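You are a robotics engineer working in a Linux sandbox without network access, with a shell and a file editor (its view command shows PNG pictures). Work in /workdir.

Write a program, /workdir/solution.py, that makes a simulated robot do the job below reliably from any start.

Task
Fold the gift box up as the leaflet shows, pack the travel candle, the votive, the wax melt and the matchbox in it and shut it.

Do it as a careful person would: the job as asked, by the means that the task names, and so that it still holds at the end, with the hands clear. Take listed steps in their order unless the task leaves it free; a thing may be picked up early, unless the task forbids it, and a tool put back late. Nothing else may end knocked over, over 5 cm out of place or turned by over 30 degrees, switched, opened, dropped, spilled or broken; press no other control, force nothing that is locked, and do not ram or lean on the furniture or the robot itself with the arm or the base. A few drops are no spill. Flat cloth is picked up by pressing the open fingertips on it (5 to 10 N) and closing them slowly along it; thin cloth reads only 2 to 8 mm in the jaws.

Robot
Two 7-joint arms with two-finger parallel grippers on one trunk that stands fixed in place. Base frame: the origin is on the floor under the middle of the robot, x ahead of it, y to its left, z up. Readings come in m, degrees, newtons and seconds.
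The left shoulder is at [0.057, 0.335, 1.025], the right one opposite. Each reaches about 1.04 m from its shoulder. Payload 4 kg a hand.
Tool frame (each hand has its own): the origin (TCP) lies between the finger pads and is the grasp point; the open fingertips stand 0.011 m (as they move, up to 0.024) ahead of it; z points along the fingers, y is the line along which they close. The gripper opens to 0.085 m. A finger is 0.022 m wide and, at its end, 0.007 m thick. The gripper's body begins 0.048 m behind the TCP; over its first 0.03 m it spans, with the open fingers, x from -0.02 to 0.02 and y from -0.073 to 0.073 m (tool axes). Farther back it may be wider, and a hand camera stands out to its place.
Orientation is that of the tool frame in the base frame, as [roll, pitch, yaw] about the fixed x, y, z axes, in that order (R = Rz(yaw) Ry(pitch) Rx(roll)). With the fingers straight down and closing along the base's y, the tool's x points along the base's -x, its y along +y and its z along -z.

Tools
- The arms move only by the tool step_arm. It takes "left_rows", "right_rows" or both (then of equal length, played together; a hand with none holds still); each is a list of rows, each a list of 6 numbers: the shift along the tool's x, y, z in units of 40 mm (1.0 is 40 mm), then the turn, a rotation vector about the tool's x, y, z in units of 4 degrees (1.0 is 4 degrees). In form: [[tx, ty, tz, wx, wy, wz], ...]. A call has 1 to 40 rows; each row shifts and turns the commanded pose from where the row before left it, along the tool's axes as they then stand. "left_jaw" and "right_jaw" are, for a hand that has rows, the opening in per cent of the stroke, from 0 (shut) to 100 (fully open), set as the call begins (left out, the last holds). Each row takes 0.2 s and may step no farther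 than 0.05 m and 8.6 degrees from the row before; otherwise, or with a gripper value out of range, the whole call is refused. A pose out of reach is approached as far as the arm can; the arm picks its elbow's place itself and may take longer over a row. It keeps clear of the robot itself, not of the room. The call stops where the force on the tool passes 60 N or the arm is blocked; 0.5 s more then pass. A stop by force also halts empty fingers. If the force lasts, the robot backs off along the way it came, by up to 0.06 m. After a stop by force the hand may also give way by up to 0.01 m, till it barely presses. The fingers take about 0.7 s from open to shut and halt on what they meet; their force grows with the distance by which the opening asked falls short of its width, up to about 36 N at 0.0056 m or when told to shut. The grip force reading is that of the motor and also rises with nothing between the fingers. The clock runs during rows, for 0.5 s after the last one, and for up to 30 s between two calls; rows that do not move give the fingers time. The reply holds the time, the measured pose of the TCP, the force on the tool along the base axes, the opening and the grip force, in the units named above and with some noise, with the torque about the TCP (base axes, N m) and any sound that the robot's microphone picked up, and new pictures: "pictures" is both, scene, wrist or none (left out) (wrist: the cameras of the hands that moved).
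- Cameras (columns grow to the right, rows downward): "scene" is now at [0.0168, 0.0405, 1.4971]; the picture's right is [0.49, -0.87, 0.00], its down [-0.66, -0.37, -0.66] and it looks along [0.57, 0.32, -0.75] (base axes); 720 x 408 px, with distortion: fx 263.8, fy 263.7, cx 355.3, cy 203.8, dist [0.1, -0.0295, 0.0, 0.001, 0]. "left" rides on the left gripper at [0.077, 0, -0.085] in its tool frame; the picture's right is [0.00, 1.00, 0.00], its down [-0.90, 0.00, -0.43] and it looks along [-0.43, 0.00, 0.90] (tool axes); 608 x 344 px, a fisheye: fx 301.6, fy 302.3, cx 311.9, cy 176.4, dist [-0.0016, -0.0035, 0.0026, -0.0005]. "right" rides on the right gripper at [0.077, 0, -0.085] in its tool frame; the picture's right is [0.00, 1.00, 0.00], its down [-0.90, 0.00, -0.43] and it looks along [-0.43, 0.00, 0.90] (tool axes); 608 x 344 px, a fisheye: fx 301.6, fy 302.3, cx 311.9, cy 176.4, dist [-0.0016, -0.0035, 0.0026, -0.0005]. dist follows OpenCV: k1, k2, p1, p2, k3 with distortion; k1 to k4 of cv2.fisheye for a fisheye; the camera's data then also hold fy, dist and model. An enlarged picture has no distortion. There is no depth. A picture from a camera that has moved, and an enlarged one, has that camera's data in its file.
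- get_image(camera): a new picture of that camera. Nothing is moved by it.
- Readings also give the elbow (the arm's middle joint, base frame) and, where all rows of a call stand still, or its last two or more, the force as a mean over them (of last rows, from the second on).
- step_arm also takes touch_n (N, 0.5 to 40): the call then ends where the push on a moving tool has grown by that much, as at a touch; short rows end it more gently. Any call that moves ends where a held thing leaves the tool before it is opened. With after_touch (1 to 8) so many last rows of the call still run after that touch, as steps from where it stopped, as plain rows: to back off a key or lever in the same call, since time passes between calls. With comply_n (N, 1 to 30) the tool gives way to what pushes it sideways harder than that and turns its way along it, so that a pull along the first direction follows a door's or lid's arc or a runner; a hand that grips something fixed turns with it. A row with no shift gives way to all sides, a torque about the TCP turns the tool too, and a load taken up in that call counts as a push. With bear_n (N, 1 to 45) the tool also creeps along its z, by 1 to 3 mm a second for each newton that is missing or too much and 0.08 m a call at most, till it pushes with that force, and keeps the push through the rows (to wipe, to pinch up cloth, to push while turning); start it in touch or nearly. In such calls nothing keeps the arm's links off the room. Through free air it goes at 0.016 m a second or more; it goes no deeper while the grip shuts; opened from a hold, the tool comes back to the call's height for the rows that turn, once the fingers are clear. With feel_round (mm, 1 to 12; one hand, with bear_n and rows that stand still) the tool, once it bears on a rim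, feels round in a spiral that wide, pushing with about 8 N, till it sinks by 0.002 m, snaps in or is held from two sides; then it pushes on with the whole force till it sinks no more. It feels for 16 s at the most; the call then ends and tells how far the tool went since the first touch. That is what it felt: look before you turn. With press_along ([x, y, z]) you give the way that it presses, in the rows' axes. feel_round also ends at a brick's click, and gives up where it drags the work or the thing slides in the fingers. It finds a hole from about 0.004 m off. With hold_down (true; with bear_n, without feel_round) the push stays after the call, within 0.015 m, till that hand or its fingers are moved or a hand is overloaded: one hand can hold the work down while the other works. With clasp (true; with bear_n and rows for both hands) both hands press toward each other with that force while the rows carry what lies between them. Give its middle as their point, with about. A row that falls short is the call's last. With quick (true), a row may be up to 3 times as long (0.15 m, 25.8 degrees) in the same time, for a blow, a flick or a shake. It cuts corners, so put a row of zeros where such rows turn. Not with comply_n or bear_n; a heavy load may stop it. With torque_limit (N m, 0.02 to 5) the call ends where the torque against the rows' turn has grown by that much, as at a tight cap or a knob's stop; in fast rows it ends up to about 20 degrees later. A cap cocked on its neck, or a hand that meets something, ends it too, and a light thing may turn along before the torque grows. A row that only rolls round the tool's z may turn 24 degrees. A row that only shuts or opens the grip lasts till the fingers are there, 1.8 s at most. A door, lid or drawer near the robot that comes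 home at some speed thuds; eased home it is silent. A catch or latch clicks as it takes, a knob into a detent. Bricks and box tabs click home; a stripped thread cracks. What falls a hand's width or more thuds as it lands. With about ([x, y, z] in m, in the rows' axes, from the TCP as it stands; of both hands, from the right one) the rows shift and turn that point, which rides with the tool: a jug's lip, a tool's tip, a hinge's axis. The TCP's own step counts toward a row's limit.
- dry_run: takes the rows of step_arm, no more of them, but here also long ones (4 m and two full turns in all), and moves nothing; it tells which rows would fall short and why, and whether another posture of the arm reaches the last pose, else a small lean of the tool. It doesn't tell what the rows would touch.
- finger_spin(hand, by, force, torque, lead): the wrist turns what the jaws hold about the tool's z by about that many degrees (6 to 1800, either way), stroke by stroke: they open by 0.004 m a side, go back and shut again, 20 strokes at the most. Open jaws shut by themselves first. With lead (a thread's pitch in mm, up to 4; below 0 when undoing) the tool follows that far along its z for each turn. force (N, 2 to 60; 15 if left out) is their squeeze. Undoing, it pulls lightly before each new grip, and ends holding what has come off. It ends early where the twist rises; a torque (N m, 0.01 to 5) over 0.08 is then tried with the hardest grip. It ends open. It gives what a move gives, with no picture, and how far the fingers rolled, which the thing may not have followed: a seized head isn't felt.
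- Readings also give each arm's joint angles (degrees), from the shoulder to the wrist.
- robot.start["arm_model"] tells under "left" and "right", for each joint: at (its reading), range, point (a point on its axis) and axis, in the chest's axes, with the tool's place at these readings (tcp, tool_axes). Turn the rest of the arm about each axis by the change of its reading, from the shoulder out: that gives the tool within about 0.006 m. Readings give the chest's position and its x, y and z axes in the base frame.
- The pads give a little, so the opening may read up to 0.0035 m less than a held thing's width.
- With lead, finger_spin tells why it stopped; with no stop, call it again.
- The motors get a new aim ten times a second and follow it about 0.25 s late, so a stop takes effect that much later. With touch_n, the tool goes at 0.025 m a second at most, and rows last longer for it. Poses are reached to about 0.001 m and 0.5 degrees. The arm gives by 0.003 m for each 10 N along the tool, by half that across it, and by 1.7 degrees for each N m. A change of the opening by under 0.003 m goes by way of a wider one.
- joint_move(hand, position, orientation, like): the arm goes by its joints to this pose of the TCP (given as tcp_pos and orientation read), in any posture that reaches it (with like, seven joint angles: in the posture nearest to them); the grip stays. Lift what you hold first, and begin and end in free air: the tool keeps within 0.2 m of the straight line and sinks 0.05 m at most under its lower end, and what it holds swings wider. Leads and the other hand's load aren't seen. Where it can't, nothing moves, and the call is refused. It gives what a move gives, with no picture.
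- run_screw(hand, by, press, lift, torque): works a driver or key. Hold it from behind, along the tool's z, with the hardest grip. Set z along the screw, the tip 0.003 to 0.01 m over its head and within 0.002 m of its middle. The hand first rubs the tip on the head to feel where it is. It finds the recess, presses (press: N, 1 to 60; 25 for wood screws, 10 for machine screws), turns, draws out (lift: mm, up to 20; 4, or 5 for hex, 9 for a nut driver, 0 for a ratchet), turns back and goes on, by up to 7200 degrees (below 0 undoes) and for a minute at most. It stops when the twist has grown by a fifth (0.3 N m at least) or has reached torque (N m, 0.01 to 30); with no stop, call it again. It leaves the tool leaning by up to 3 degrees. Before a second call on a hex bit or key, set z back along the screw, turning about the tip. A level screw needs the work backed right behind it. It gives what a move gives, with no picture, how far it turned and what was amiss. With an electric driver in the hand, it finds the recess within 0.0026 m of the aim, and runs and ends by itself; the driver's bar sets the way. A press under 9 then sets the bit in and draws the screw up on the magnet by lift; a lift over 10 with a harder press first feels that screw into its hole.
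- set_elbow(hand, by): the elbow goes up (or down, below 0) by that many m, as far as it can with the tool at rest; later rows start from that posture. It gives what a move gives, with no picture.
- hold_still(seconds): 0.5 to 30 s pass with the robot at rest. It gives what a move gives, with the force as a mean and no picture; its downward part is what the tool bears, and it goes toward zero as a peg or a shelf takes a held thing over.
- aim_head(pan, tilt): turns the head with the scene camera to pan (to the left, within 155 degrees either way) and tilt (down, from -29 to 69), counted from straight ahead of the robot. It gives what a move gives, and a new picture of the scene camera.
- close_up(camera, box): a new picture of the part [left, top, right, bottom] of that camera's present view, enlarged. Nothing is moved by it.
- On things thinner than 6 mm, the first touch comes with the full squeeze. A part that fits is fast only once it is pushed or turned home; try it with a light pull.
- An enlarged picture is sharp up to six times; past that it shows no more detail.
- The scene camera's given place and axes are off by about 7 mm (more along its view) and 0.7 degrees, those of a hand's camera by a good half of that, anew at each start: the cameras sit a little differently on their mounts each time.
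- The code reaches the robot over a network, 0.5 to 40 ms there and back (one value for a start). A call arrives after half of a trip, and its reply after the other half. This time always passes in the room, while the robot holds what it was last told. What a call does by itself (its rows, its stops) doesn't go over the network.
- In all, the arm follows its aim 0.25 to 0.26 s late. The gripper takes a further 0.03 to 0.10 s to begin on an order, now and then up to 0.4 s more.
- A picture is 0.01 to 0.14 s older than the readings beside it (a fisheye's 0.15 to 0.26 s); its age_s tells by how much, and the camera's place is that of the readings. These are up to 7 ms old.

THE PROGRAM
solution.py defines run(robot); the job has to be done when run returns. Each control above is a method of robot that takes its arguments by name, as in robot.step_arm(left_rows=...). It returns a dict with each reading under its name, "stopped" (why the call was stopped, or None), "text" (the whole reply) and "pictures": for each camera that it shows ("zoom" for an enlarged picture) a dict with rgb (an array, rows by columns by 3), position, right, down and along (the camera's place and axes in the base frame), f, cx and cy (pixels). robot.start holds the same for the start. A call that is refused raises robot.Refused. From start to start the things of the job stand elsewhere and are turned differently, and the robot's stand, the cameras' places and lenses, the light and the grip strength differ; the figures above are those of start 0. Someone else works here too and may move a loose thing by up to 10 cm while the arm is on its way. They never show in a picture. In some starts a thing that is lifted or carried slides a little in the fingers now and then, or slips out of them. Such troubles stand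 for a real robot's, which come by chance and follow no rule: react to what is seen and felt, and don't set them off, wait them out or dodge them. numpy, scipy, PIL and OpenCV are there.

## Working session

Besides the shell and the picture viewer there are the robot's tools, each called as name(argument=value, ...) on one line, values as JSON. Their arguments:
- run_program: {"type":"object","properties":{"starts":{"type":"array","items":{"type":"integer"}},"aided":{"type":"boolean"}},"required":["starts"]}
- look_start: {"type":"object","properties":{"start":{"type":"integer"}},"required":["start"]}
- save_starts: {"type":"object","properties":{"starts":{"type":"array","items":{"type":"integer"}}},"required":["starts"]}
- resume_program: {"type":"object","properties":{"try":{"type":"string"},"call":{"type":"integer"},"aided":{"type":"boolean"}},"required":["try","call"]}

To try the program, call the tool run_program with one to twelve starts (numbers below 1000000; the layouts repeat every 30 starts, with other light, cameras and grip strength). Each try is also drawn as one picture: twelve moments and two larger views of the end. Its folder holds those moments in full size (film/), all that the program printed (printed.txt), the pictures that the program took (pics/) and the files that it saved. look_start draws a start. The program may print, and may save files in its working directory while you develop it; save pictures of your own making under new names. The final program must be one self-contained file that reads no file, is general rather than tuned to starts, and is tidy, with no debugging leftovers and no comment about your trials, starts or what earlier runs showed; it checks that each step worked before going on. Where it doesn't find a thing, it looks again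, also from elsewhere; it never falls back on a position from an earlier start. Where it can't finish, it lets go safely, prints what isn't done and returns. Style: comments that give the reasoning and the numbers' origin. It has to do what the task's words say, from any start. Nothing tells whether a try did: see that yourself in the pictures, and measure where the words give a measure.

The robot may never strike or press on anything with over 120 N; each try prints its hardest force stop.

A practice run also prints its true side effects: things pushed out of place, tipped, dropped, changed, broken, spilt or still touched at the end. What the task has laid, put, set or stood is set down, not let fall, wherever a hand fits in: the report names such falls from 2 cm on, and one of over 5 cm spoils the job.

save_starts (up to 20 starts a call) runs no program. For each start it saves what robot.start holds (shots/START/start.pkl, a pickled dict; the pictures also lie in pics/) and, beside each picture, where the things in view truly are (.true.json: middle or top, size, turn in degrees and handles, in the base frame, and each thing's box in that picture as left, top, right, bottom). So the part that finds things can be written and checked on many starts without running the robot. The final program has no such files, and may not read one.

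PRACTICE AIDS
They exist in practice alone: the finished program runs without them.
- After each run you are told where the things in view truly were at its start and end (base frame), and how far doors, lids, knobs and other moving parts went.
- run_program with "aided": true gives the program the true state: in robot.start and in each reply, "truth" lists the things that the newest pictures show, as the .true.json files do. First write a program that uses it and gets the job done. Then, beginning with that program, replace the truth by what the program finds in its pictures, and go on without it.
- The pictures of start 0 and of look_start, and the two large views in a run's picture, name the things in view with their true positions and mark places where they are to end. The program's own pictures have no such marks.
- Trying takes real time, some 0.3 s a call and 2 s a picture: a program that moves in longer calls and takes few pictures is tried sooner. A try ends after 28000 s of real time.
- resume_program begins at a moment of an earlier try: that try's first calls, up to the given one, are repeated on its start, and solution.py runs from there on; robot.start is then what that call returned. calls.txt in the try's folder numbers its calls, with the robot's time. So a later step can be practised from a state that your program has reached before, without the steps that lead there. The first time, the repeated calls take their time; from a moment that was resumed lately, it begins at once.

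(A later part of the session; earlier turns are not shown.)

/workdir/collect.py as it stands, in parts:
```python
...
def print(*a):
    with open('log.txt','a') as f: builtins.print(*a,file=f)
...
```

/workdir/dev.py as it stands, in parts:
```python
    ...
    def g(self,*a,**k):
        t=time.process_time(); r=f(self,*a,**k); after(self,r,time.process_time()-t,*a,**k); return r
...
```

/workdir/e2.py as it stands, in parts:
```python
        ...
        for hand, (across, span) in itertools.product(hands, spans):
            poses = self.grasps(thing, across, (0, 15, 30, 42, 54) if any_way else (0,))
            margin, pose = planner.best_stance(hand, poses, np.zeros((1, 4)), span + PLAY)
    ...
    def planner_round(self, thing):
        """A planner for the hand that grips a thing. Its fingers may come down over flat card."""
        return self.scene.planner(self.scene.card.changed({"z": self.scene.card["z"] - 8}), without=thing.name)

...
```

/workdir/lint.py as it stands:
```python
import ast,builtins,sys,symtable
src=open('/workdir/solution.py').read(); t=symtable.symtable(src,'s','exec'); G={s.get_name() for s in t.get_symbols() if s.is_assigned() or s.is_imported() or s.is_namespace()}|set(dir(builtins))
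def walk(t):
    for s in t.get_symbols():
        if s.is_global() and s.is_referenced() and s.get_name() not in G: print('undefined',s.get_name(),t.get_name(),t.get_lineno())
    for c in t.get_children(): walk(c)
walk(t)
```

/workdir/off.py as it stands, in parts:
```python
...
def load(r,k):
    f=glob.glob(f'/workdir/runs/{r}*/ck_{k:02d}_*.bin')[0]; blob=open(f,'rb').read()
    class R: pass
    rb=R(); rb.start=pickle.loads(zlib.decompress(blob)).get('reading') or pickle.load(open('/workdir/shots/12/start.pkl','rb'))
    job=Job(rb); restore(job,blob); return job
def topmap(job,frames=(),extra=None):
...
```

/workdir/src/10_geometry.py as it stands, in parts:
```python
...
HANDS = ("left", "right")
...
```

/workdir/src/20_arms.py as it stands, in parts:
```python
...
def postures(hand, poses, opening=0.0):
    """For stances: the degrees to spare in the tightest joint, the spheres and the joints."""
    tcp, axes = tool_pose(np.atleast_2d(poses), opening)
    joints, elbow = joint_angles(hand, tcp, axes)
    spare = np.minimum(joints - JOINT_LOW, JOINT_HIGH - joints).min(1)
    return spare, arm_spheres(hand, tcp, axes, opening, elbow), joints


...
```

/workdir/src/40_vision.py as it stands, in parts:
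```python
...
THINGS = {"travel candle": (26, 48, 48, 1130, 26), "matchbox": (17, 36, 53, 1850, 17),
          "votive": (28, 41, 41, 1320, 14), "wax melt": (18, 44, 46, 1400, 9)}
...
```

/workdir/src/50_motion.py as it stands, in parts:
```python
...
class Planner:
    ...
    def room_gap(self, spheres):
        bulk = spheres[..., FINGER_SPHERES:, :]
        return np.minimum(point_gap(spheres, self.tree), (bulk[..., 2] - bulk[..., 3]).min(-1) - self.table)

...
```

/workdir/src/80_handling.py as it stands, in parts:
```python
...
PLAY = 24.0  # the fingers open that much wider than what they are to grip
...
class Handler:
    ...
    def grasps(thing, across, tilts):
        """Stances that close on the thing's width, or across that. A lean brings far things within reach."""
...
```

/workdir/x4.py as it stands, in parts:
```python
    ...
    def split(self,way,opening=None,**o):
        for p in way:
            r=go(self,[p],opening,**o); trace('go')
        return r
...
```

```bash
cd /workdir && cat tpick.py && cat off.py && cat src/50_*.py
```

```text
exec(open('/workdir/off.py').read())
for r,name in (('075_start68','votive'),('075_start68','matchbox'),('075_start70','votive'),('075_start70','matchbox'),('075_start73','matchbox'),('075_start74','matchbox'),('073_start79','matchbox')):
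    job=load(r,99); h=job.handler; t=job.scene.things[name]; t0=time.time()
    hands=[hand for hand in HANDS if postures(hand,h.packing_stance(name))[0][0]>-4]
    for m,hand,g,span in h.best_grasps(t,HANDS,True):
        if m>-4:
            p=h.bare_place(t,hand,g,span+PLAY,job.scene.card.points(),hands); way=None
            if p:
                goal=stances_placed(vec(*p[0],p[1]),moved(g,-t.foot)); pl=job.scene.planner(job.scene.card,without=name)
                way=pl.route(hand,unwound(hand,moved(g,UP*48)),unwound(hand,moved(goal,UP*48)),span-8,np.zeros((1,4)),t.points((0,))-g[:3])
            print(r[-2:],name,hands,round(m),hand,g.round(),span,p and np.r_[p[0][:2],p[1]].round(),way is not None and (len(way),round(way[:,2].max()-740)),round(time.time()-t0,1))
            if p: break
import sys,glob,pickle,zlib,time,os
os.chdir('/tmp')
exec(''.join(open(f).read()+'\n' for f in sorted(glob.glob('/workdir/src/*.py')))+open('/workdir/dev.py').read())
log=print
def load(r,k):
    f=glob.glob(f'/workdir/runs/{r}*/ck_{k:02d}_*.bin')[0]; blob=open(f,'rb').read()
    class R: pass
    rb=R(); rb.start=pickle.loads(zlib.decompress(blob)).get('reading') or pickle.load(open('/workdir/shots/12/start.pkl','rb'))
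    job=Job(rb); restore(job,blob); return job
def topmap(job,frames=(),extra=None):
    sc=job.scene; g=sc.ground; im=np.zeros(g.room.shape+(3,),'uint8'); im[g.room>0]=90; im[g.room>22]=130
    k=3; im=cv2.resize(im,None,fx=k,fy=k,interpolation=cv2.INTER_NEAREST)
    def dots(p,c):
        for q in ((p[:,:2]-g.grid[0,0,:2])/5*k).astype(int): cv2.circle(im,(int(q[1]),int(q[0])),1,c,-1)
    dots(g.points,(200,0,0)); dots(sc.card.points(),(255,150,150))
    for t in sc.things.values(): dots(t.points(),(255,255,0))
    for f in frames: dots(placed(f,FLAT_OUTLINE),(0,255,0))
    if extra is not None: dots(extra,(0,200,255))
    return im[::-1,::-1][100:900]
def loadviews(r):
    V=pickle.load(open(glob.glob(f'/workdir/runs/{r}*/views.pkl')[0],'rb'))
    return V
def mk(d): return View({**d['pic'],'rgb':cv2.imdecode(d['pic']['rgb'],1)},d['cam'],d['mount'],d['error'].copy(),d['bulk'])
def overlay(v,card):
    im=np.array(v.picture['rgb']).copy(); im[v.hidden]=im[v.hidden]//2+np.array([0,0,80],'uint8')
    e=v.pink^ndimage.binary_erosion(v.pink); im[e]=(0,255,0)
    m,px=v.drawn(card); ch=v.outline_points(card)
    for p,c in zip(px,ch): cv2.circle(im,(int(round(p[0])),int(round(p[1]))),1 if c else 0,(255,255,0) if c else (0,0,255),-1)
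    return im
def sheet(ims,cols,w=600):
    ims=[cv2.resize(i,(w,int(w*.567)),interpolation=cv2.INTER_AREA) for i in ims]
    while len(ims)%cols: ims.append(ims[0]*0)
    cv2.imwrite('/workdir/pics/m.png',np.vstack([np.hstack(ims[i:i+cols]) for i in range(0,len(ims),cols)])[...,::-1])
# ---------------------------------------------------------------------------------------------
# Moving the arms
# ---------------------------------------------------------------------------------------------

STROKE = 85.0
ROW_SHIFT, ROW_TURN, ROWS_PER_CALL = 40.0, 4.0, 40  # step_arm's units and its longest call
# A row may go 50 mm and 8.6 degrees; a leaning hand's rows come out up to a sixth over their stances'.
FAST_STEP, FAST_TURN = 42.0, 7.2
AMPLE, HOPELESS = 16.0, -100.0  # margins beyond which more, or less, makes no difference


class Arms:
    """Sends ways of stances to the robot and keeps track of the poses that it aims at."""

    def __init__(self, robot):
        self.robot = robot
        self.reading = robot.start
        self.opening = {hand: min(self.width(hand), STROKE) for hand in HANDS}
        self.aim = {hand: self.measured(hand) for hand in HANDS}

    def measured(self, hand):
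        axes = Rotation.from_euler("xyz", self.reading[f"{hand}_orientation"], degrees=True).as_matrix()
        return vec(*self.reading[f"{hand}_tcp_pos"]) * 1000, axes

    def width(self, hand):
        return self.reading[f"{hand}_gripper_width"] * 1000

    def force(self, hand):
        return vec(*self.reading.get(f"{hand}_mean force", self.reading[f"{hand}_wrist_force"]))

    def joints(self, hand):
        return vec(*self.reading[f"{hand}_joint angles"])

    def elbow(self, hand):
        return vec(*self.reading[f"{hand}_elbow"]) * 1000

    def tip(self, hand):
        tcp, axes = self.measured(hand)
        return tcp + axes[:, 2] * tip_length(self.width(hand))

    def spheres(self, hand):
        tcp, axes = self.measured(hand)
        return arm_spheres(hand, tcp[None], axes[None], self.width(hand), self.elbow(hand)[None])[0]

    def stance(self, hand, opening=None):
        pose = stance_of(*self.aim[hand], self.opening[hand] if opening is None else opening)
        return unwound(hand, pose, self.joints(hand)[6])

    def resync(self, *hands):
        """Aim where the hands are. In free air this drops the offset that a push has left behind."""
        for hand in hands:
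            self.aim[hand] = self.measured(hand)

    def move(self, ways, openings=None, step=30.0, wait=0, **options):
        """Play a list of stances for each hand given; True if a touch ended it early."""
        self.opening.update(openings or {})
        tracks = {}
        for hand, way in ways.items():
            way = np.vstack([self.stance(hand), way])
            way[1:, 5] += wrap(way[1, 5] - way[0, 5]) - (way[1, 5] - way[0, 5])
            tracks[hand] = subdivided(way, step_counts(way, step, FAST_TURN))
        count = max(map(len, tracks.values())) + wait
        tracks = {hand: track[np.minimum(np.arange(count), len(track) - 1)] for hand, track in tracks.items()}
        arguments = {f"{hand}_jaw": 100 * width / STROKE for hand, width in (openings or {}).items()}
        for first in range(0, count, ROWS_PER_CALL):
            for hand, track in tracks.items():
                tcp, axes = tool_pose(track[first:first + ROWS_PER_CALL], self.opening[hand])
                back = np.concatenate([self.aim[hand][1][None], axes[:-1]]).transpose(0, 2, 1)
                shifts = (back @ np.diff(np.vstack([self.aim[hand][0], tcp]), axis=0)[:, :, None])[:, :, 0]
                turns = Rotation.from_matrix(back @ axes).as_rotvec(degrees=True)
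                arguments[f"{hand}_rows"] = np.hstack([shifts / ROW_SHIFT, turns / ROW_TURN]).round(6).tolist()
                self.aim[hand] = (tcp[-1], axes[-1])
            self.reading = self.robot.step_arm(**arguments, **options)
            stopped = self.reading["stopped"] or ""
            if stopped or "out of reach" in self.reading["text"]:
                self.resync(*ways)
                if "touch_n" in options and "changed" in stopped:
                    return True
                if "held thing left" not in stopped:
                    raise Blocked(stopped or "a pose was out of reach")
                # Card that was only pressed counts as held too. The way is clear either way, and
                # whoever carries a thing checks the grip at its end.
                row = min(first + int(re.search(r"row (\d+)", stopped).group(1)), count - 1)
                return self.move({hand: track[row:] for hand, track in tracks.items()}, step=step + 3, **options)
            if "bear_n" in options:  # a bearing tool creeps by itself, so only its reading tells where it is
                self.aim.update({hand: (self.measured(hand)[0], self.aim[hand][1]) for hand in ways})
        return False

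    def go(self, hand, way, opening=None, **options):
        return self.move({hand: way}, None if opening is None else {hand: opening}, **options)

    def shift(self, hand, by, opening=None, **options):
        return self.go(hand, moved(self.stance(hand, opening), by), opening, **options)

    def grip(self, hand, opening, wait=3):
        self.shift(hand, 0 * UP, opening, wait=wait)

    def touch(self, hand, by, force=3):
        """Go slowly until something is felt; False if nothing was."""
        return self.shift(hand, by, step=2, touch_n=force)

    def bear(self, hand, direction, force, by=0 * UP, **options):
        """Push that hard in a direction of the base frame."""
        along = (direction @ self.aim[hand][1]).tolist()
        self.shift(hand, by, bear_n=force, press_along=along, **options)

    def press(self, hand, force, **options):
        """Push straight down. A loaded arm swings out from its shoulder, so the tool is sent inward too."""
        along = 0.34 * toward(azimuth(SHOULDER * MIRROR[hand] - self.tip(hand))) - UP
        self.bear(hand, along / np.linalg.norm(along), force / np.linalg.norm(along), **options)

    def lift(self, hand, by=55, within=6):
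        """Go up by that much. After a push the first part of the way only unloads the arm, so it may take two goes."""
        height = self.tip(hand)[2] + by
        for _ in range(2):
            if self.tip(hand)[2] < height - within:
                self.shift(hand, UP * (height - self.tip(hand)[2]), step=20)
                self.resync(hand)

    def level_elbow(self, hand, tolerance=90):
        """Bring the elbow back up if it has swung away from where the plans expect it."""
        tcp, axes = self.measured(hand)
        expected = joint_angles(hand, tcp[None], axes[None])[1][0]
        if np.linalg.norm(expected - self.elbow(hand)) > tolerance:
            self.reading = self.robot.set_elbow(hand=hand, by=0.3)
            self.resync(hand)

    def take_planned_posture(self, hand):
        """Go by the joints to the posture that the plans expect. The robot counts the first joint the other way."""
        tcp, axes = self.measured(hand)
        like = joint_angles(hand, tcp[None], axes[None])[0][0] * (-1, 1, 1, 1, 1, 1, 1)
        self.reading = self.robot.joint_move(hand=hand, position=(tcp / 1000).tolist(), like=like.tolist(),
                                             orientation=list(self.reading[f"{hand}_orientation"]))
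        self.resync(hand)


def way_through(poses, is_clear):
    """A way from the first stance to the second by any of the others. Legs are tested only when needed."""
    rows = np.maximum(cdist(poses[:, :3], poses[:, :3]) / FAST_STEP, cdist(poses[:, 3:], poses[:, 3:]) / FAST_TURN)
    cost = rows ** 2 + 0.1  # short legs between clear stances are the likeliest to be clear
    passed = set()
    for _ in range(150):
        before, path = dijkstra(cost, indices=1, return_predecessors=True)[1], [0]
        while path[-1] > 1 or len(path) == 1:
            path.append(before[path[-1]])
        if path[-1] != 1:
            return None
        for leg in set(zip(path, path[1:])) - passed:
            if is_clear(poses[list(leg)]):
                passed.add(leg)
            else:
                cost[leg] = cost[leg[::-1]] = np.inf
        if passed.issuperset(zip(path, path[1:])):
            way = [0]
            while way[-1] != 1:
                way.append(next(i for i in path[::-1] if (way[-1], i) in passed or is_clear(poses[[way[-1], i]])))
            return poses[way]
    return None


class Planner:
    """Finds postures and ways that keep the arms off each other and off what is on the table."""

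    def __init__(self, arms, table, points):
        self.arms, self.table = arms, table
        self.points = points
        self.tree = cKDTree(points)

    def including(self, *points):
        return Planner(self.arms, self.table, np.vstack([self.points, *points]))

    def room_gap(self, spheres):
        bulk = spheres[..., FINGER_SPHERES:, :]
        return np.minimum(point_gap(spheres, self.tree), (bulk[..., 2] - bulk[..., 3]).min(-1) - self.table)

    def clearance_test(self, hand, ends, opening, others, load):
        """A test for stances: are they in reach and 10 mm from everything, or near an end of the way that isn't?"""
        def margins(poses):
            spare, spheres, joints = postures(hand, poses, opening)
            gaps = [spare + 16, joints[:, 5] - 14, self.room_gap(spheres), sphere_gap(spheres, others) - 8]
            if load is not None:
                gaps.append(self.tree.query(poses[:, None, :3] + load, distance_upper_bound=60)[0].min(1) + 6)
            return np.array(gaps)

        def test(poses):
            needed = (at_ends[:, None] + 0.15 * cdist(poses[:, :3], ends[:, :3])).min(2)
            return (margins(poses) >= np.minimum(needed, 12) - 2).all(0)

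        at_ends = margins(ends)
        return test

    def route(self, hand, start, goal, opening, others, load=None):
        """A clear way: straight, over a height, or through seeded random stances. None if there is none."""
        ends = np.array([start, goal])
        test = self.clearance_test(hand, ends, opening, others, load)
        random = np.random.default_rng(0)
        # A load stays low if it can, so that it can't fall far.
        for height in (110, 200, 340) if load is None else (0, 110, 200):
            above = np.array([moved(pose, UP * max(self.table + height - pose[2], 0)) for pose in ends])
            for way in (ends, np.array([start, *above, goal])):
                if test(sampled(way)).all():
                    return way
            if load is not None or height > 300:
                scatter = (130, 130, 0, 25, 25, 40) if load is None else (130, 130, 0, 0, 0, 20)
                poses = start + random.uniform(-0.3, 1.3, (500, 6)).clip(0, 1) * (goal - start)
                poses += random.normal(0, scatter, (500, 6)) * random.uniform(0, 1, (500, 1))
                poses[:, 2] = random.uniform(ends[:, 2].min(), above[:, 2].max(), 500)
                way = way_through(np.vstack([ends, above, poses[test(poses)][:200]]), lambda leg: test(sampled(leg)).all())
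                if way is not None:
                    return way
        return None

    def parking_stance(self, hand, busy):
        """An upright stance on the arm's own side, well above the work and away from some spheres."""
        arms, side = self.arms, MIRROR[hand][1]
        poses = np.array([stance((x, y * side, self.table + z), 0)
                          for z in (220, 320) for x, y in ((400, 470), (280, 480), (340, 620), (200, 740))])
        spare, spheres, _ = postures(hand, poses)
        margins = np.min([4 * spare + 20, self.room_gap(spheres), sphere_gap(spheres, busy) - 40], 0)
        poses = poses[np.argsort(-np.minimum(margins, 40), kind="stable")]
        for pose in poses:
            if self.route(hand, arms.stance(hand), unwound(hand, pose), arms.opening[hand], arms.spheres(other(hand))) is not None:
                return pose
        return poses[0]

    def park(self, hand):
        self.travel({hand: self.parking_stance(hand, self.arms.spheres(other(hand)))})

    def legs(self, order, openings, load):
        """The ways for moves made one after the other, or None if one of them isn't clear."""
        here = {hand: self.arms.stance(hand, openings[hand]) for hand in HANDS}
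        bulk = {hand: self.arms.spheres(hand) for hand in HANDS}
        legs = []
        for hand, goal in order:
            goal = unwound(hand, goal)
            there = postures(hand, goal, openings[hand])[1][0]
            if sphere_gap(there, bulk[other(hand)]) < -5:
                return None
            way = self.route(hand, here[hand], goal, openings[hand], bulk[other(hand)], load.get(hand))
            if way is None:
                return None
            legs.append((hand, way))
            here[hand], bulk[hand] = goal, there
        return legs

    def can_overlap(self, legs, openings):
        """Whether two arms' ways stay apart when they are played together, row for row."""
        tracks = [sampled(way, FAST_STEP, FAST_TURN) for _, way in legs]
        rows = np.arange(max(map(len, tracks)))
        a, b = (postures(hand, track[np.minimum(rows, len(track) - 1)], openings[hand])[1]
                for (hand, _), track in zip(legs, tracks))
        gaps = np.array([sphere_gap(one, two) for one, two in zip(a, b)])
        return gaps.min() >= min(25, gaps[0] - 1, gaps[-1] - 1)

    def orders(self, goals, stay):
        """The orders in which hands can go to their goals: directly, and then with arms stepping aside first."""
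        direct = [list(order) for order in itertools.permutations(goals.items())]
        yield from direct
        busy = {hand: np.vstack([self.arms.spheres(hand), *postures(hand, goals.get(hand, self.arms.stance(hand)))[1]]) for hand in HANDS}
        parks = [(hand, self.parking_stance(hand, busy[other(hand)])) for hand in HANDS if hand not in stay]
        yield from (list(first) + order for count in (1, 2) for first in itertools.permutations(parks, count)
                    for order in direct if first[-1][0] != order[0][0])

    def unflip(self, hand):
        """Turn back a wrist that has passed through its straight position. It swings by up to 200 mm, so it does that high up."""
        arms = self.arms
        here = arms.stance(hand)
        rise = UP * max(self.table + 330 - here[2], 0)
        ways = [[moved(here, rise / 3), moved(here, rise + vec(x, y, 0) * MIRROR[hand])] for x in (0, -80) for y in (0, 100, 200)]
        sweeps = [self.sweep(hand, way) for way in ways]
        arms.go(hand, ways[np.argmax([min(margin, sphere_gap(spheres, arms.spheres(other(hand))).min()) for margin, spheres in sweeps])])
        arms.take_planned_posture(hand)

    def travel(self, goals, openings=None, load=None, stay=(), short=0):
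        """Take hands through free air to stances; with a load, only to that far short of them."""
        self.arms.resync(*goals)
        for hand in goals:
            if self.arms.joints(hand)[5] < 0 and not load:
                self.unflip(hand)
        widths = {**self.arms.opening, **(openings or {})}
        legs = next(filter(None, (self.legs(order, widths, load or {}) for order in self.orders(goals, stay))), None)
        if legs is None:
            raise Blocked("found no free way for the arms")
        together = len(legs) == 2 and self.can_overlap(legs, widths)
        for group in [legs] if together else [[leg] for leg in legs]:
            ways = {hand: sampled(way, FAST_STEP, FAST_TURN)[1:] for hand, way in group}
            for hand in ways.keys() & (load if short else {}):
                count = np.argmax(np.linalg.norm(ways[hand][:, :2] - ways[hand][-1, :2], axis=1) < short)
                ways[hand] = ways[hand][:count] if count else self.arms.stance(hand)
            jaws = {hand: width for hand, width in (openings or {}).items() if hand in ways}
            self.arms.move(ways, jaws, step=FAST_STEP + 3, wait=1)
            self.arms.resync(*ways)
            for hand in ways:
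                self.arms.level_elbow(hand)

    def margins(self, hand, poses, opening):
        spare, spheres, _ = postures(hand, poses, opening)
        return np.minimum(2 * spare, self.room_gap(spheres))

    def make_room(self, hand, pose, opening, stay=()):
        """Park the other arm if it is near where a hand is to come down."""
        busy = postures(hand, pose, opening)[1][0]
        if sphere_gap(busy, self.arms.spheres(other(hand))) < 50:
            self.travel({other(hand): self.parking_stance(other(hand), busy)}, stay=stay)

    def sweep(self, hand, way, opening=0.0):
        """The margin of a worker's way, and the spheres that it sweeps.

        A margin counts mm of clearance or half degrees at a joint, whichever are fewer.
        """
        spare, spheres, joints = postures(hand, sampled(way, 35, 25), opening)
        if spare.min() < -20 or np.abs(np.diff(joints[:, 6])).max(initial=0) > 180:
            return HOPELESS, spheres
        return min(2 * spare.min(), self.room_gap(spheres).min(), AMPLE), spheres

    def best_stance(self, hand, poses, busy, opening=0.0):
        """The margin and the best of some stances beside the spheres of the other arm."""
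        spare, spheres, joints = postures(hand, poses, opening)
        # Of equally free stances: the most upright, which slips least, the nearest, and one with a well bent wrist.
        change = wrap(poses[:, 3:] - self.arms.stance(hand)[3:])
        effort = 0.08 * np.linalg.norm(poses[:, 3:5], axis=1) + 0.01 * np.linalg.norm(change, axis=1)
        effort += 0.3 * np.maximum(36 - joints[:, 5], 0)
        margins = np.minimum(2 * spare, AMPLE)
        order = np.argsort(effort - margins)
        best, best_score = order[0], -np.inf
        for part in np.array_split(order, len(order) // 40 + 1):
            if margins[part[0]] - effort[part[0]] <= best_score:
                break
            gaps = np.minimum(self.room_gap(spheres[part]), sphere_gap(spheres[part], busy) - 5)
            margins[part] = np.minimum(margins[part], gaps)
            pick = part[np.argmax(margins[part] - effort[part])]
            if margins[pick] - effort[pick] > best_score:
                best, best_score = pick, margins[pick] - effort[pick]
        return margins[best], poses[best]
```

```bash
cd /workdir && cat src/10_*.py src/20_*.py
```

```text
"""Fold the gift box as its leaflet shows, pack the four things in it and shut it.

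Lengths are in mm, angles in degrees and forces in N; the robot's metres are converted where they
come in. One hand holds the card down while the other, with shut fingers, folds it. A model of the
card is fitted to the pictures before and after every fold, and a model of the arms picks the hand
and the postures that reach the work without touching anything else.
"""
import itertools
import re

import cv2
import numpy as np
from scipy import ndimage
from scipy.sparse.csgraph import dijkstra
from scipy.spatial import cKDTree
from scipy.spatial.distance import cdist
from scipy.spatial.transform import Rotation

HANDS = ("left", "right")
EX, EY, UP = np.eye(3)


class Failed(Exception):
    """A step that could not be done."""


class Blocked(Failed):
    """A move that the robot stopped, or could not finish."""


# ---------------------------------------------------------------------------------------------
# Geometry
# ---------------------------------------------------------------------------------------------

def vec(*values):
    return np.array(values, float)


def wrap(angle):
    return (angle + 180) % 360 - 180


def other(hand):
    return HANDS[hand == "left"]


def azimuth(v):
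    return np.degrees(np.arctan2(v[..., 1], v[..., 0]))


def toward(angle):
    """The level unit vector with this azimuth."""
    a = np.radians(angle)
    return np.stack([np.cos(a), np.sin(a), 0 * a], -1)


def turn(rotation_vector):
    return Rotation.from_rotvec(np.radians(rotation_vector)).as_matrix()


def turn_about(axis, angle):
    return turn(np.multiply.outer(angle, axis))


def placed(frame, points):
    """Points given in a level frame (x, y, z, yaw), in the base frame."""
    return np.asarray(points, float) @ turn_about(UP, frame[3]).T + frame[:3]


def local(frame, points):
    return (np.asarray(points, float) - frame[:3]) @ turn_about(UP, frame[3])


def along_outline(corners, spacing):
    """Points evenly spread along a closed polygon."""
    points = []
    for a, b in zip(corners, np.roll(corners, -1, 0)):
        n = max(1, round(np.linalg.norm(b - a) / spacing))
        points.append(a + np.outer((np.arange(n) + 0.5) / n, b - a))
    return np.vstack(points)


# A stance is a hand's pose as six numbers: the fingertips' place; the lean of the hand from the
# upright, as a level vector in degrees; and the azimuth of its camera side. A straight line
# between two stances never takes the wrist the long way round.

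def stance(tip, camera, tilt=0.0, lean=0.0):
    return np.r_[tip, tilt * toward(lean)[:2], camera].astype(float)


def stances(tips, camera, tilt=0.0, lean=0.0):
    return np.array([stance(tip, camera, tilt, lean) for tip in tips])


def moved(pose, shift):
    return pose + np.r_[shift, 0, 0, 0]


def stances_placed(frame, poses):
    out = np.array(poses, float)
    out[..., :3] = placed(frame, out[..., :3])
    out[..., 3:5] = out[..., 3:5] @ turn_about(UP, frame[3])[:2, :2].T
    out[..., 5] += frame[3]
    return out


def leaning(lean):
    return turn(np.stack([-lean[..., 1], lean[..., 0], 0 * lean[..., 0]], -1))


def tip_length(opening):
    """From the TCP to the fingertips: 11 mm when open, 24 when shut, on a 57.5 mm link's arc."""
    return np.sqrt(57.5 ** 2 - (opening / 2 - 5.7) ** 2) - 33


def tool_pose(pose, opening):
    """The TCP and the tool's axes of stances."""
    axes = leaning(pose[..., 3:5]) @ turn_about(UP, pose[..., 5]) * [1, -1, -1]
    return pose[..., :3] - axes[..., 2] * tip_length(opening), axes


def stance_of(tcp, axes, opening):
    z = axes[:, 2]
    lean = np.degrees(np.arccos(np.clip(-z[2], -1, 1))) * toward(azimuth(-z))[:2]
    return np.r_[tcp + z * tip_length(opening), lean, azimuth(leaning(lean).T @ axes[:, 0])]


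def step_counts(way, step, turn_step):
    """How many steps of at most this size each leg of a way takes."""
    legs = np.diff(way, axis=0)
    steps = np.maximum(np.linalg.norm(legs[:, :3], axis=1) / step,
                       np.linalg.norm(legs[:, 3:], axis=1) / turn_step)
    return np.maximum(1, np.ceil(steps - 1e-6)).astype(int)


def subdivided(way, counts):
    """The stances after each step, without the first."""
    return np.vstack([np.linspace(a, b, n + 1)[1:] for a, b, n in zip(way, way[1:], counts)])


def sampled(way, step=25, turn_step=10):
    way = np.array(way, float)
    if len(way) == 1:
        return way
    return np.vstack([way[:1], subdivided(way, step_counts(way, step, turn_step))])


# ---------------------------------------------------------------------------------------------
# The arms: reach and bulk
# ---------------------------------------------------------------------------------------------

# Link lengths from robot.start["arm_model"]. The right arm is the left one's mirror image.
SHOULDER = vec(60, 335, 1025)
UPPER_ARM, FOREARM, WRIST_TO_TCP = 421.0, 314.5, 309.5
MIRROR = {"left": vec(1, 1, 1), "right": vec(1, -1, 1)}
# The joints' ranges, less 10 to 20 degrees at the stops, at the straight elbow and at the
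# straight wrist: near those the controller swings the elbow out.
JOINT_LOW = vec(-120, 8, -165, 20, -165, 16, -163)
JOINT_HIGH = vec(120, 115, 165, 138, 165, 112, 163)

# The hand as spheres (x, y, z, radius) in the tool frame, measured in the scene camera's close-ups.
HAND_BODY = np.array([
    (0, 0, -75, 37), (0, 0, -110, 42), (0, 0, -150, 48), (0, 0, -195, 48), (0, 0, -240, 50),
    (-30, 0, -100, 28), (79, 0, -94, 26), (50, 0, -105, 24), (48, 25, -150, 34),
    (48, -25, -150, 34)], float)
FINGER_SPHERES = 4  # the first spheres of an arm, which are meant to touch the work


def hand_spheres(opening):
    half, tip = opening / 2, tip_length(opening)
    links = [(half + 3, tip - 12, 11), (half + 3, tip - 30, 13), (0.6 * half + 18, -34, 18),
             (0.3 * half + 39, -58, 22), (40, -80, 22)]
    fingers = [(0, side * y, z, radius) for y, z, radius in links for side in (1, -1)]
    return np.vstack([fingers, HAND_BODY])


def joint_angles(hand, tcp, axes):
    """The joints and the elbow's place for tool poses, with the elbow up as the controller has it."""
    mirror = MIRROR[hand]
    axes = axes * np.outer(mirror, mirror)
    wrist = tcp * mirror - axes[:, :, 2] * WRIST_TO_TCP
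    span = np.linalg.norm(wrist - SHOULDER, axis=1, keepdims=True)
    out = (wrist - SHOULDER) / span
    up = UP - out * out[:, 2:]
    foot = np.minimum((UPPER_ARM ** 2 - FOREARM ** 2 + span ** 2) / (2 * span), UPPER_ARM)
    rise = np.sqrt(np.maximum(UPPER_ARM ** 2 - foot ** 2, 0))
    elbow = SHOULDER + out * foot + up / np.linalg.norm(up, axis=1, keepdims=True) * rise
    angles, link_axes = [], np.eye(3)[None]
    for link in (elbow - SHOULDER, wrist - elbow, axes[:, :, 2]):
        d = (link[:, None] @ link_axes)[:, 0]
        roll = azimuth(d)
        bend = np.degrees(np.arctan2(np.hypot(d[:, 0], d[:, 1]), d[:, 2]))
        link_axes = link_axes @ turn_about(UP, roll) @ turn_about(EY, bend)
        angles += [roll, bend]
    angles.append(wrap(azimuth((axes[:, None, :, 0] @ link_axes)[:, 0]) - 180))
    return np.stack(angles, 1), elbow * mirror


def arm_spheres(hand, tcp, axes, opening, elbow):
    """Spheres round the hand, forearm and upper arm, for each of the tool poses."""
    hand_model = hand_spheres(opening)
    wrist = tcp - axes[:, :, 2] * WRIST_TO_TCP
    shoulder = SHOULDER * MIRROR[hand]
    links = [wrist + t * (elbow - wrist) for t in np.linspace(0, 1, 6)]
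    links += [elbow + t * (shoulder - elbow) for t in (0.2, 0.4, 0.6)]
    centres = np.concatenate([tcp[:, None] + hand_model[:, :3] @ axes.transpose(0, 2, 1),
                              np.stack(links, 1)], 1)
    # The links are 92 mm thick; the rest allows for the elbow's own choice of place.
    radii = np.r_[hand_model[:, 3], 58, 58, 60, 63, 66, 70, 64, 58, 56]
    return np.concatenate([centres, np.broadcast_to(radii[:, None], (len(tcp), len(radii), 1))], 2)


def postures(hand, poses, opening=0.0):
    """For stances: the degrees to spare in the tightest joint, the spheres and the joints."""
    tcp, axes = tool_pose(np.atleast_2d(poses), opening)
    joints, elbow = joint_angles(hand, tcp, axes)
    spare = np.minimum(joints - JOINT_LOW, JOINT_HIGH - joints).min(1)
    return spare, arm_spheres(hand, tcp, axes, opening, elbow), joints


def unwound(hand, pose, last_joint=None):
    """The same stance, with the camera's azimuth counted as the wrist's last joint turns."""
    tcp, axes = tool_pose(pose[None], 0)
    if last_joint is None:
        last_joint = joint_angles(hand, tcp, axes)[0][0, 6]
    wrist = tcp[0] - axes[0, :, 2] * WRIST_TO_TCP
    near = azimuth(wrist - SHOULDER * MIRROR[hand]) - last_joint * MIRROR[hand][1]
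    return np.r_[pose[:5], near + wrap(pose[5] - near)]


def sphere_gap(spheres, others):
    """For each set of spheres, the least gap to the other spheres."""
    others = others.reshape(-1, 4)
    gaps = (cdist(spheres[..., :3].reshape(-1, 3), others[:, :3]) - others[:, 3]).min(1)
    return (gaps.reshape(spheres.shape[:-1]) - spheres[..., 3]).min(-1)


def point_gap(spheres, tree):
    """For each set of spheres, the least gap to a cloud of points; wide gaps count as 60 mm."""
    distance = tree.query(spheres[..., :3], distance_upper_bound=130)[0]
    return np.minimum(distance - spheres[..., 3], 60).min(-1)
```

```bash
cd /workdir && cat > t83.py <<'E'
exec(open('/workdir/off.py').read())
job=load('075_start70',99); h=job.handler; t=job.scene.things['matchbox']
print(t.foot,t.heading,t.width,t.length,t.height)
pl=h.planner_round(t)
for hand in HANDS:
  for across,span in ((0,t.width),(90,t.length)):
    P=h.grasps(t,across,(0,15,30,42,54,62))
    sp,sph,j=postures(hand,P,span+PLAY); g=pl.room_gap(sph)
    for k in np.argsort(-np.minimum(2*sp,g))[:3]: print(hand,across,P[k].round(),round(sp[k],1),round(g[k],1),j[k].round())
cv2.imwrite('/workdir/pics/m.png',topmap(job)[...,::-1])
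import json
for f in glob.glob('/workdir/shots/*/pics/000_scene.true.json'):
    d=json.load(open(f)); d=d if isinstance(d,list) else d.get('things',d)
    print(f.split('/')[3],[(x['name'][:6],np.round(x.get('middle',x.get('top')),2)[:2].tolist()) for x in d if x['name'] in THINGS and x.get('middle',x.get('top'))[0]>0.8])
E
python3 t83.py; ./L 70 | tail -20
```

```text
[940.1   9.2 739.5] 119.74488258361816 36 53 17
left 0 [941.   8. 748. -15.  26. 120.] -20.0 -15.1 [ -13.   89.  176.    0.  161.   71. -129.]
left 0 [941.   8. 748. -15.  26. 300.] -20.0 -15.1 [ -13.   89. -167.    0.  145.   71.   51.]
left 0 [941.   8. 746.  -7.  13. 300.] -20.0 -2.6 [-17.  87. -18.   0.   7.  82.  44.]
left 90 [940.   9. 744.   0.   0. 390.] -20.0 -17.5 [ -20.   87.  168.    0. -168.   93.  -50.]
left 90 [940.   9. 744.  -0.  -0. 390.] -20.0 -17.5 [ -20.   87.  168.    0. -168.   93.  -50.]
left 90 [939.   9. 746.  13.   7. 210.] -20.0 -26.3 [ -17.   88. -168.    0.  157.  102.  132.]
right 0 [940.   9. 750.  27. -47. 120.] -20.0 -24.7 [  -6.   95. -172.    0.  121.  106.  108.]
right 0 [940.   9. 750.  27. -47. 300.] -20.0 -24.7 [  -6.   95. -172.    0.  121.  106.  -72.]
right 0 [940.  10. 749.  21. -36. 300.] -20.0 14.6 [ -9.  92. 169.   0. 151. 102. -73.]
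right 90 [939.   9. 750. -54. -31. 390.] -1.8 -3.8 [ -18.   80.   -0.   48. -132.   14.  138.]
right 90 [940.   9. 750. -47. -27. 390.] -4.7 6.2 [-18.  80.   0.  40. -56.  11.  62.]
right 90 [940.   9. 750. -47. -27. 210.] -4.7 -16.0 [ -18.   80.   -0.   40.  -56.   11. -118.]
[391 710s] hold 3.8s worker left cam 0.0 margin 16 holder [-23.3 164.9 4.3] [25.6 -25.4 45.6] [2.2 2.2 18.6]
[405 732s] look3 0.93 at [528 193 195] err [-1.1 0.4] -0.0 front=90 top=87 inner=92 back=8/11 lid=13 flap=61/57 LS=87 LW=90/92 LFE=89 LBE=92 RS=91 RW=90 RFE=89 RBE=89
[405 732s] STEP 12 fold_next stand the lid up again
[418 755s] hold 1.1s worker right cam (-90, -180 margin 16 holder [-25 -8.4 7] [-2.3 28 134.9] [-0.1 -0.3 22]
[430 782s] look3 0.93 at [526 194 195] err [-0.6 -0.2] 0.1 front=89 top=86 inner=92 back=41/91 lid=24 flap=58 LS=90 LW=90 LFE=89 LBE=93 RS=88 RW=91 RFE=89 RBE=89/98
[430 782s] STEP 13 pack_next pack the travel candle
[437 793s] pick travel candle left ([605.4, 381.7, 739.5], [-0.4, -0.7], [0, 0, 135] 47.9
[443 797s] look2 0.98 at [527 194 195] err [-0.4 -0.1] 0.1 front=88 top=86 inner=92 back=41 lid=25 flap=58 LS=89 LW=90 LFE=89 LBE=93 RS=88 RW=91 RFE=89 RBE=89
[446 802s] set_down travel candle [561.4 174.1 742.5] high 1.5
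[449 805s] lies True [0.9 -2.2] [2.6 -2.1]
[449 805s] STEP 14 pack_next pack the votive
[456 819s] pick votive left ([888.1, -82 , 739.5], [1.9, 1], [-36.4, 21 , -30] 40.0
[458 823s] set_down votive [888.1 -82 739.5] high 1.8
[467 835s] pick votive left ([888.9, -82 , 739.5], [1.1, 2], [-36.4, 21 , -30] 40.0
[469 839s] set_down votive [888.9 -82 739.5] high 2.1
[478 851s] pick votive left ([888.6, -82.8, 739.5], [0.4, -0.2], [-36.4, 21 , -30] 39.8
[480 855s] set_down votive [888.6 -82.8 739.5] high 2.1
[489 867s] pick votive left ([888.1, -84.9, 739.5], [-0.1, -0.1], [-36.4, 21 , -30] 40.0
[491 871s] set_down votive [888.1 -84.9 739.5] high 2.3
[493 874s] FAILED Failed('could not move the votive aside' set_aside:1801 < pack:1864 < pack_next:2107 < attempt:2163 < run:2289Traceback (most recent call last):
  File "/workdir/t83.py", line 14, in <module>
    print(f.split('/')[3],[(x['name'][:6],np.round(x.get('middle',x.get('top')),2)[:2].tolist()) for x in d if x['name'] in THINGS and x.get('middle',x.get('top'))[0]>0.8])
                                                                                                                                       ~~~~~~~~~~~~~~~~~~~~~~~~~~~~^^^
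TypeError: 'NoneType' object is not subscriptable
```

```bash
cd /workdir && cat > t83.py <<'E'
exec(open('/workdir/off.py').read())
job=load('075_start70',99); h=job.handler; t=job.scene.things['matchbox']
pl=h.planner_round(t)
for hand in HANDS:
  for across,span in ((0,t.width),(90,t.length)):
    P=h.grasps(t,across,range(30,66,3))
    sp,sph,j=postures(hand,P,span+PLAY); g=pl.room_gap(sph)
    for k in np.argsort(-np.minimum(2*sp,g))[:4]: print(hand,across,P[k].round(),round(np.linalg.norm(P[k][3:5])),round(sp[k],1),round(g[k],1),j[k].round())
cv2.imwrite('/workdir/pics/m.png',topmap(job)[...,::-1])
import json
for f in sorted(glob.glob('/workdir/shots/*/pics/000_scene.true.json')):
    d=json.load(open(f)); d=d if isinstance(d,list) else d.get('things',d)
    o=[(x['name'][:6],np.round(x.get('middle') or x.get('top'),2)[:2].tolist()) for x in d if x['name'] in THINGS and (x.get('middle') or x.get('top') or [0])[0]>0.8]
    if o: print(f.split('/')[3],o)
E
python3 t83.py
```

```text
left 0 [940.  10. 748.  16. -29. 120.] 33 -20.0 30.1 [ -26.   90. -180.    0. -160.  117. -141.]
left 0 [941.   8. 748. -16.  29. 120.] 33 -20.0 -23.5 [ -12.   90.  180.    0.  154.   69. -127.]
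left 0 [941.   8. 748. -16.  29. 300.] 33 -20.0 -23.5 [-12.  90. 171.   0. 163.  69.  53.]
left 0 [940.  10. 748.  16. -29. 300.] 33 -20.0 30.1 [ -26.   90. -180.    0. -160.  117.   39.]
left 90 [939.   9. 750. -55. -31. 390.] 63 -20.0 -5.1 [-37.  99. 162.   0. -98.  65. -88.]
left 90 [939.   9. 750. -52. -30. 210.] 60 -20.0 -29.6 [-36.  98. -13.   0.  73.  65.  95.]
left 90 [940.   9. 749. -42. -24. 210.] 48 -20.0 -2.4 [-34.  94. -34.   0.  80.  68. 105.]
left 90 [941.  10. 748. -26. -15. 210.] 30 -20.0 29.3 [ -29.   90.  169.    0. -143.   75.  118.]
right 0 [940.   9. 750.  27. -47. 120.] 54 -20.0 -24.7 [  -6.   95. -172.    0.  121.  106.  108.]
right 0 [940.   9. 750.  27. -47. 300.] 54 -20.0 -24.7 [  -6.   95. -172.    0.  121.  106.  -72.]
right 0 [940.   9. 750. -25.  44. 120.] 51 -20.0 -36.2 [-37.  94. 115.   0. -65.  93.  82.]
right 0 [940.  10. 749.  21. -36. 120.] 42 -20.0 19.9 [ -9.  92. 169.   0. 151. 102. 107.]
right 90 [940.   9. 749. -42. -24. 390.] 48 6.0 13.6 [-19.  82.  -0.  30. -23.  22.  29.]
right 90 [941.   9. 749. -39. -22. 390.] 45 2.7 17.2 [-19.  84.   0.  23. -16.  30.  22.]
right 90 [941.   9. 749. -39. -22. 210.] 45 2.7 4.3 [ -19.   84.    0.   23.  -16.   30. -158.]
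right 90 [940.   9. 750. -44. -25. 390.] 51 -0.2 9.9 [-18.  81.   0.  36. -34.  16.  41.]
```

```bash
cd /workdir && sed -i 's/poses = self.grasps(thing, across, (0, 15, 30, 42, 54) if any_way else (0,))/poses = self.grasps(thing, across, range(0, 55, 6) if any_way else (0,))/' src/80_*.py && python3 tpick.py && ./B && python3 lint.py
```

```text
68 votive ['left', 'right'] 16 right [945. -28. 750. -38. -38.  45.] 41 [695. -10.   8.] (2, 58) 2.4
68 matchbox ['left', 'right'] 16 right [ 752. -129.  745.   -6.   -2.  382.] 53 [ 740. -115.    0.] (2, 53) 0.1
70 votive ['left', 'right'] 16 right [892. -82. 748. -26. -15.  30.] 41 [710.  50.   0.] (2, 56) 0.2
70 matchbox ['left', 'right'] 12 right [940.   9. 749. -42. -24. 390.] 53 [725.  95.  57.] (2, 57) 0.1
73 matchbox ['left'] 16 left [839. 128. 748. -23.  -8. 380.] 53 [755. 155.   0.] (2, 56) 0.1
74 matchbox ['left', 'right'] 16 right [872. -96. 747. -23.  -6.  15.] 36 [710. -55.   0.] (2, 55) 0.1
79 matchbox ['left', 'right'] 16 left [933.  68. 749. -48.  -3. 364.] 53 [725.  95.  42.] (2, 57) 0.2
```

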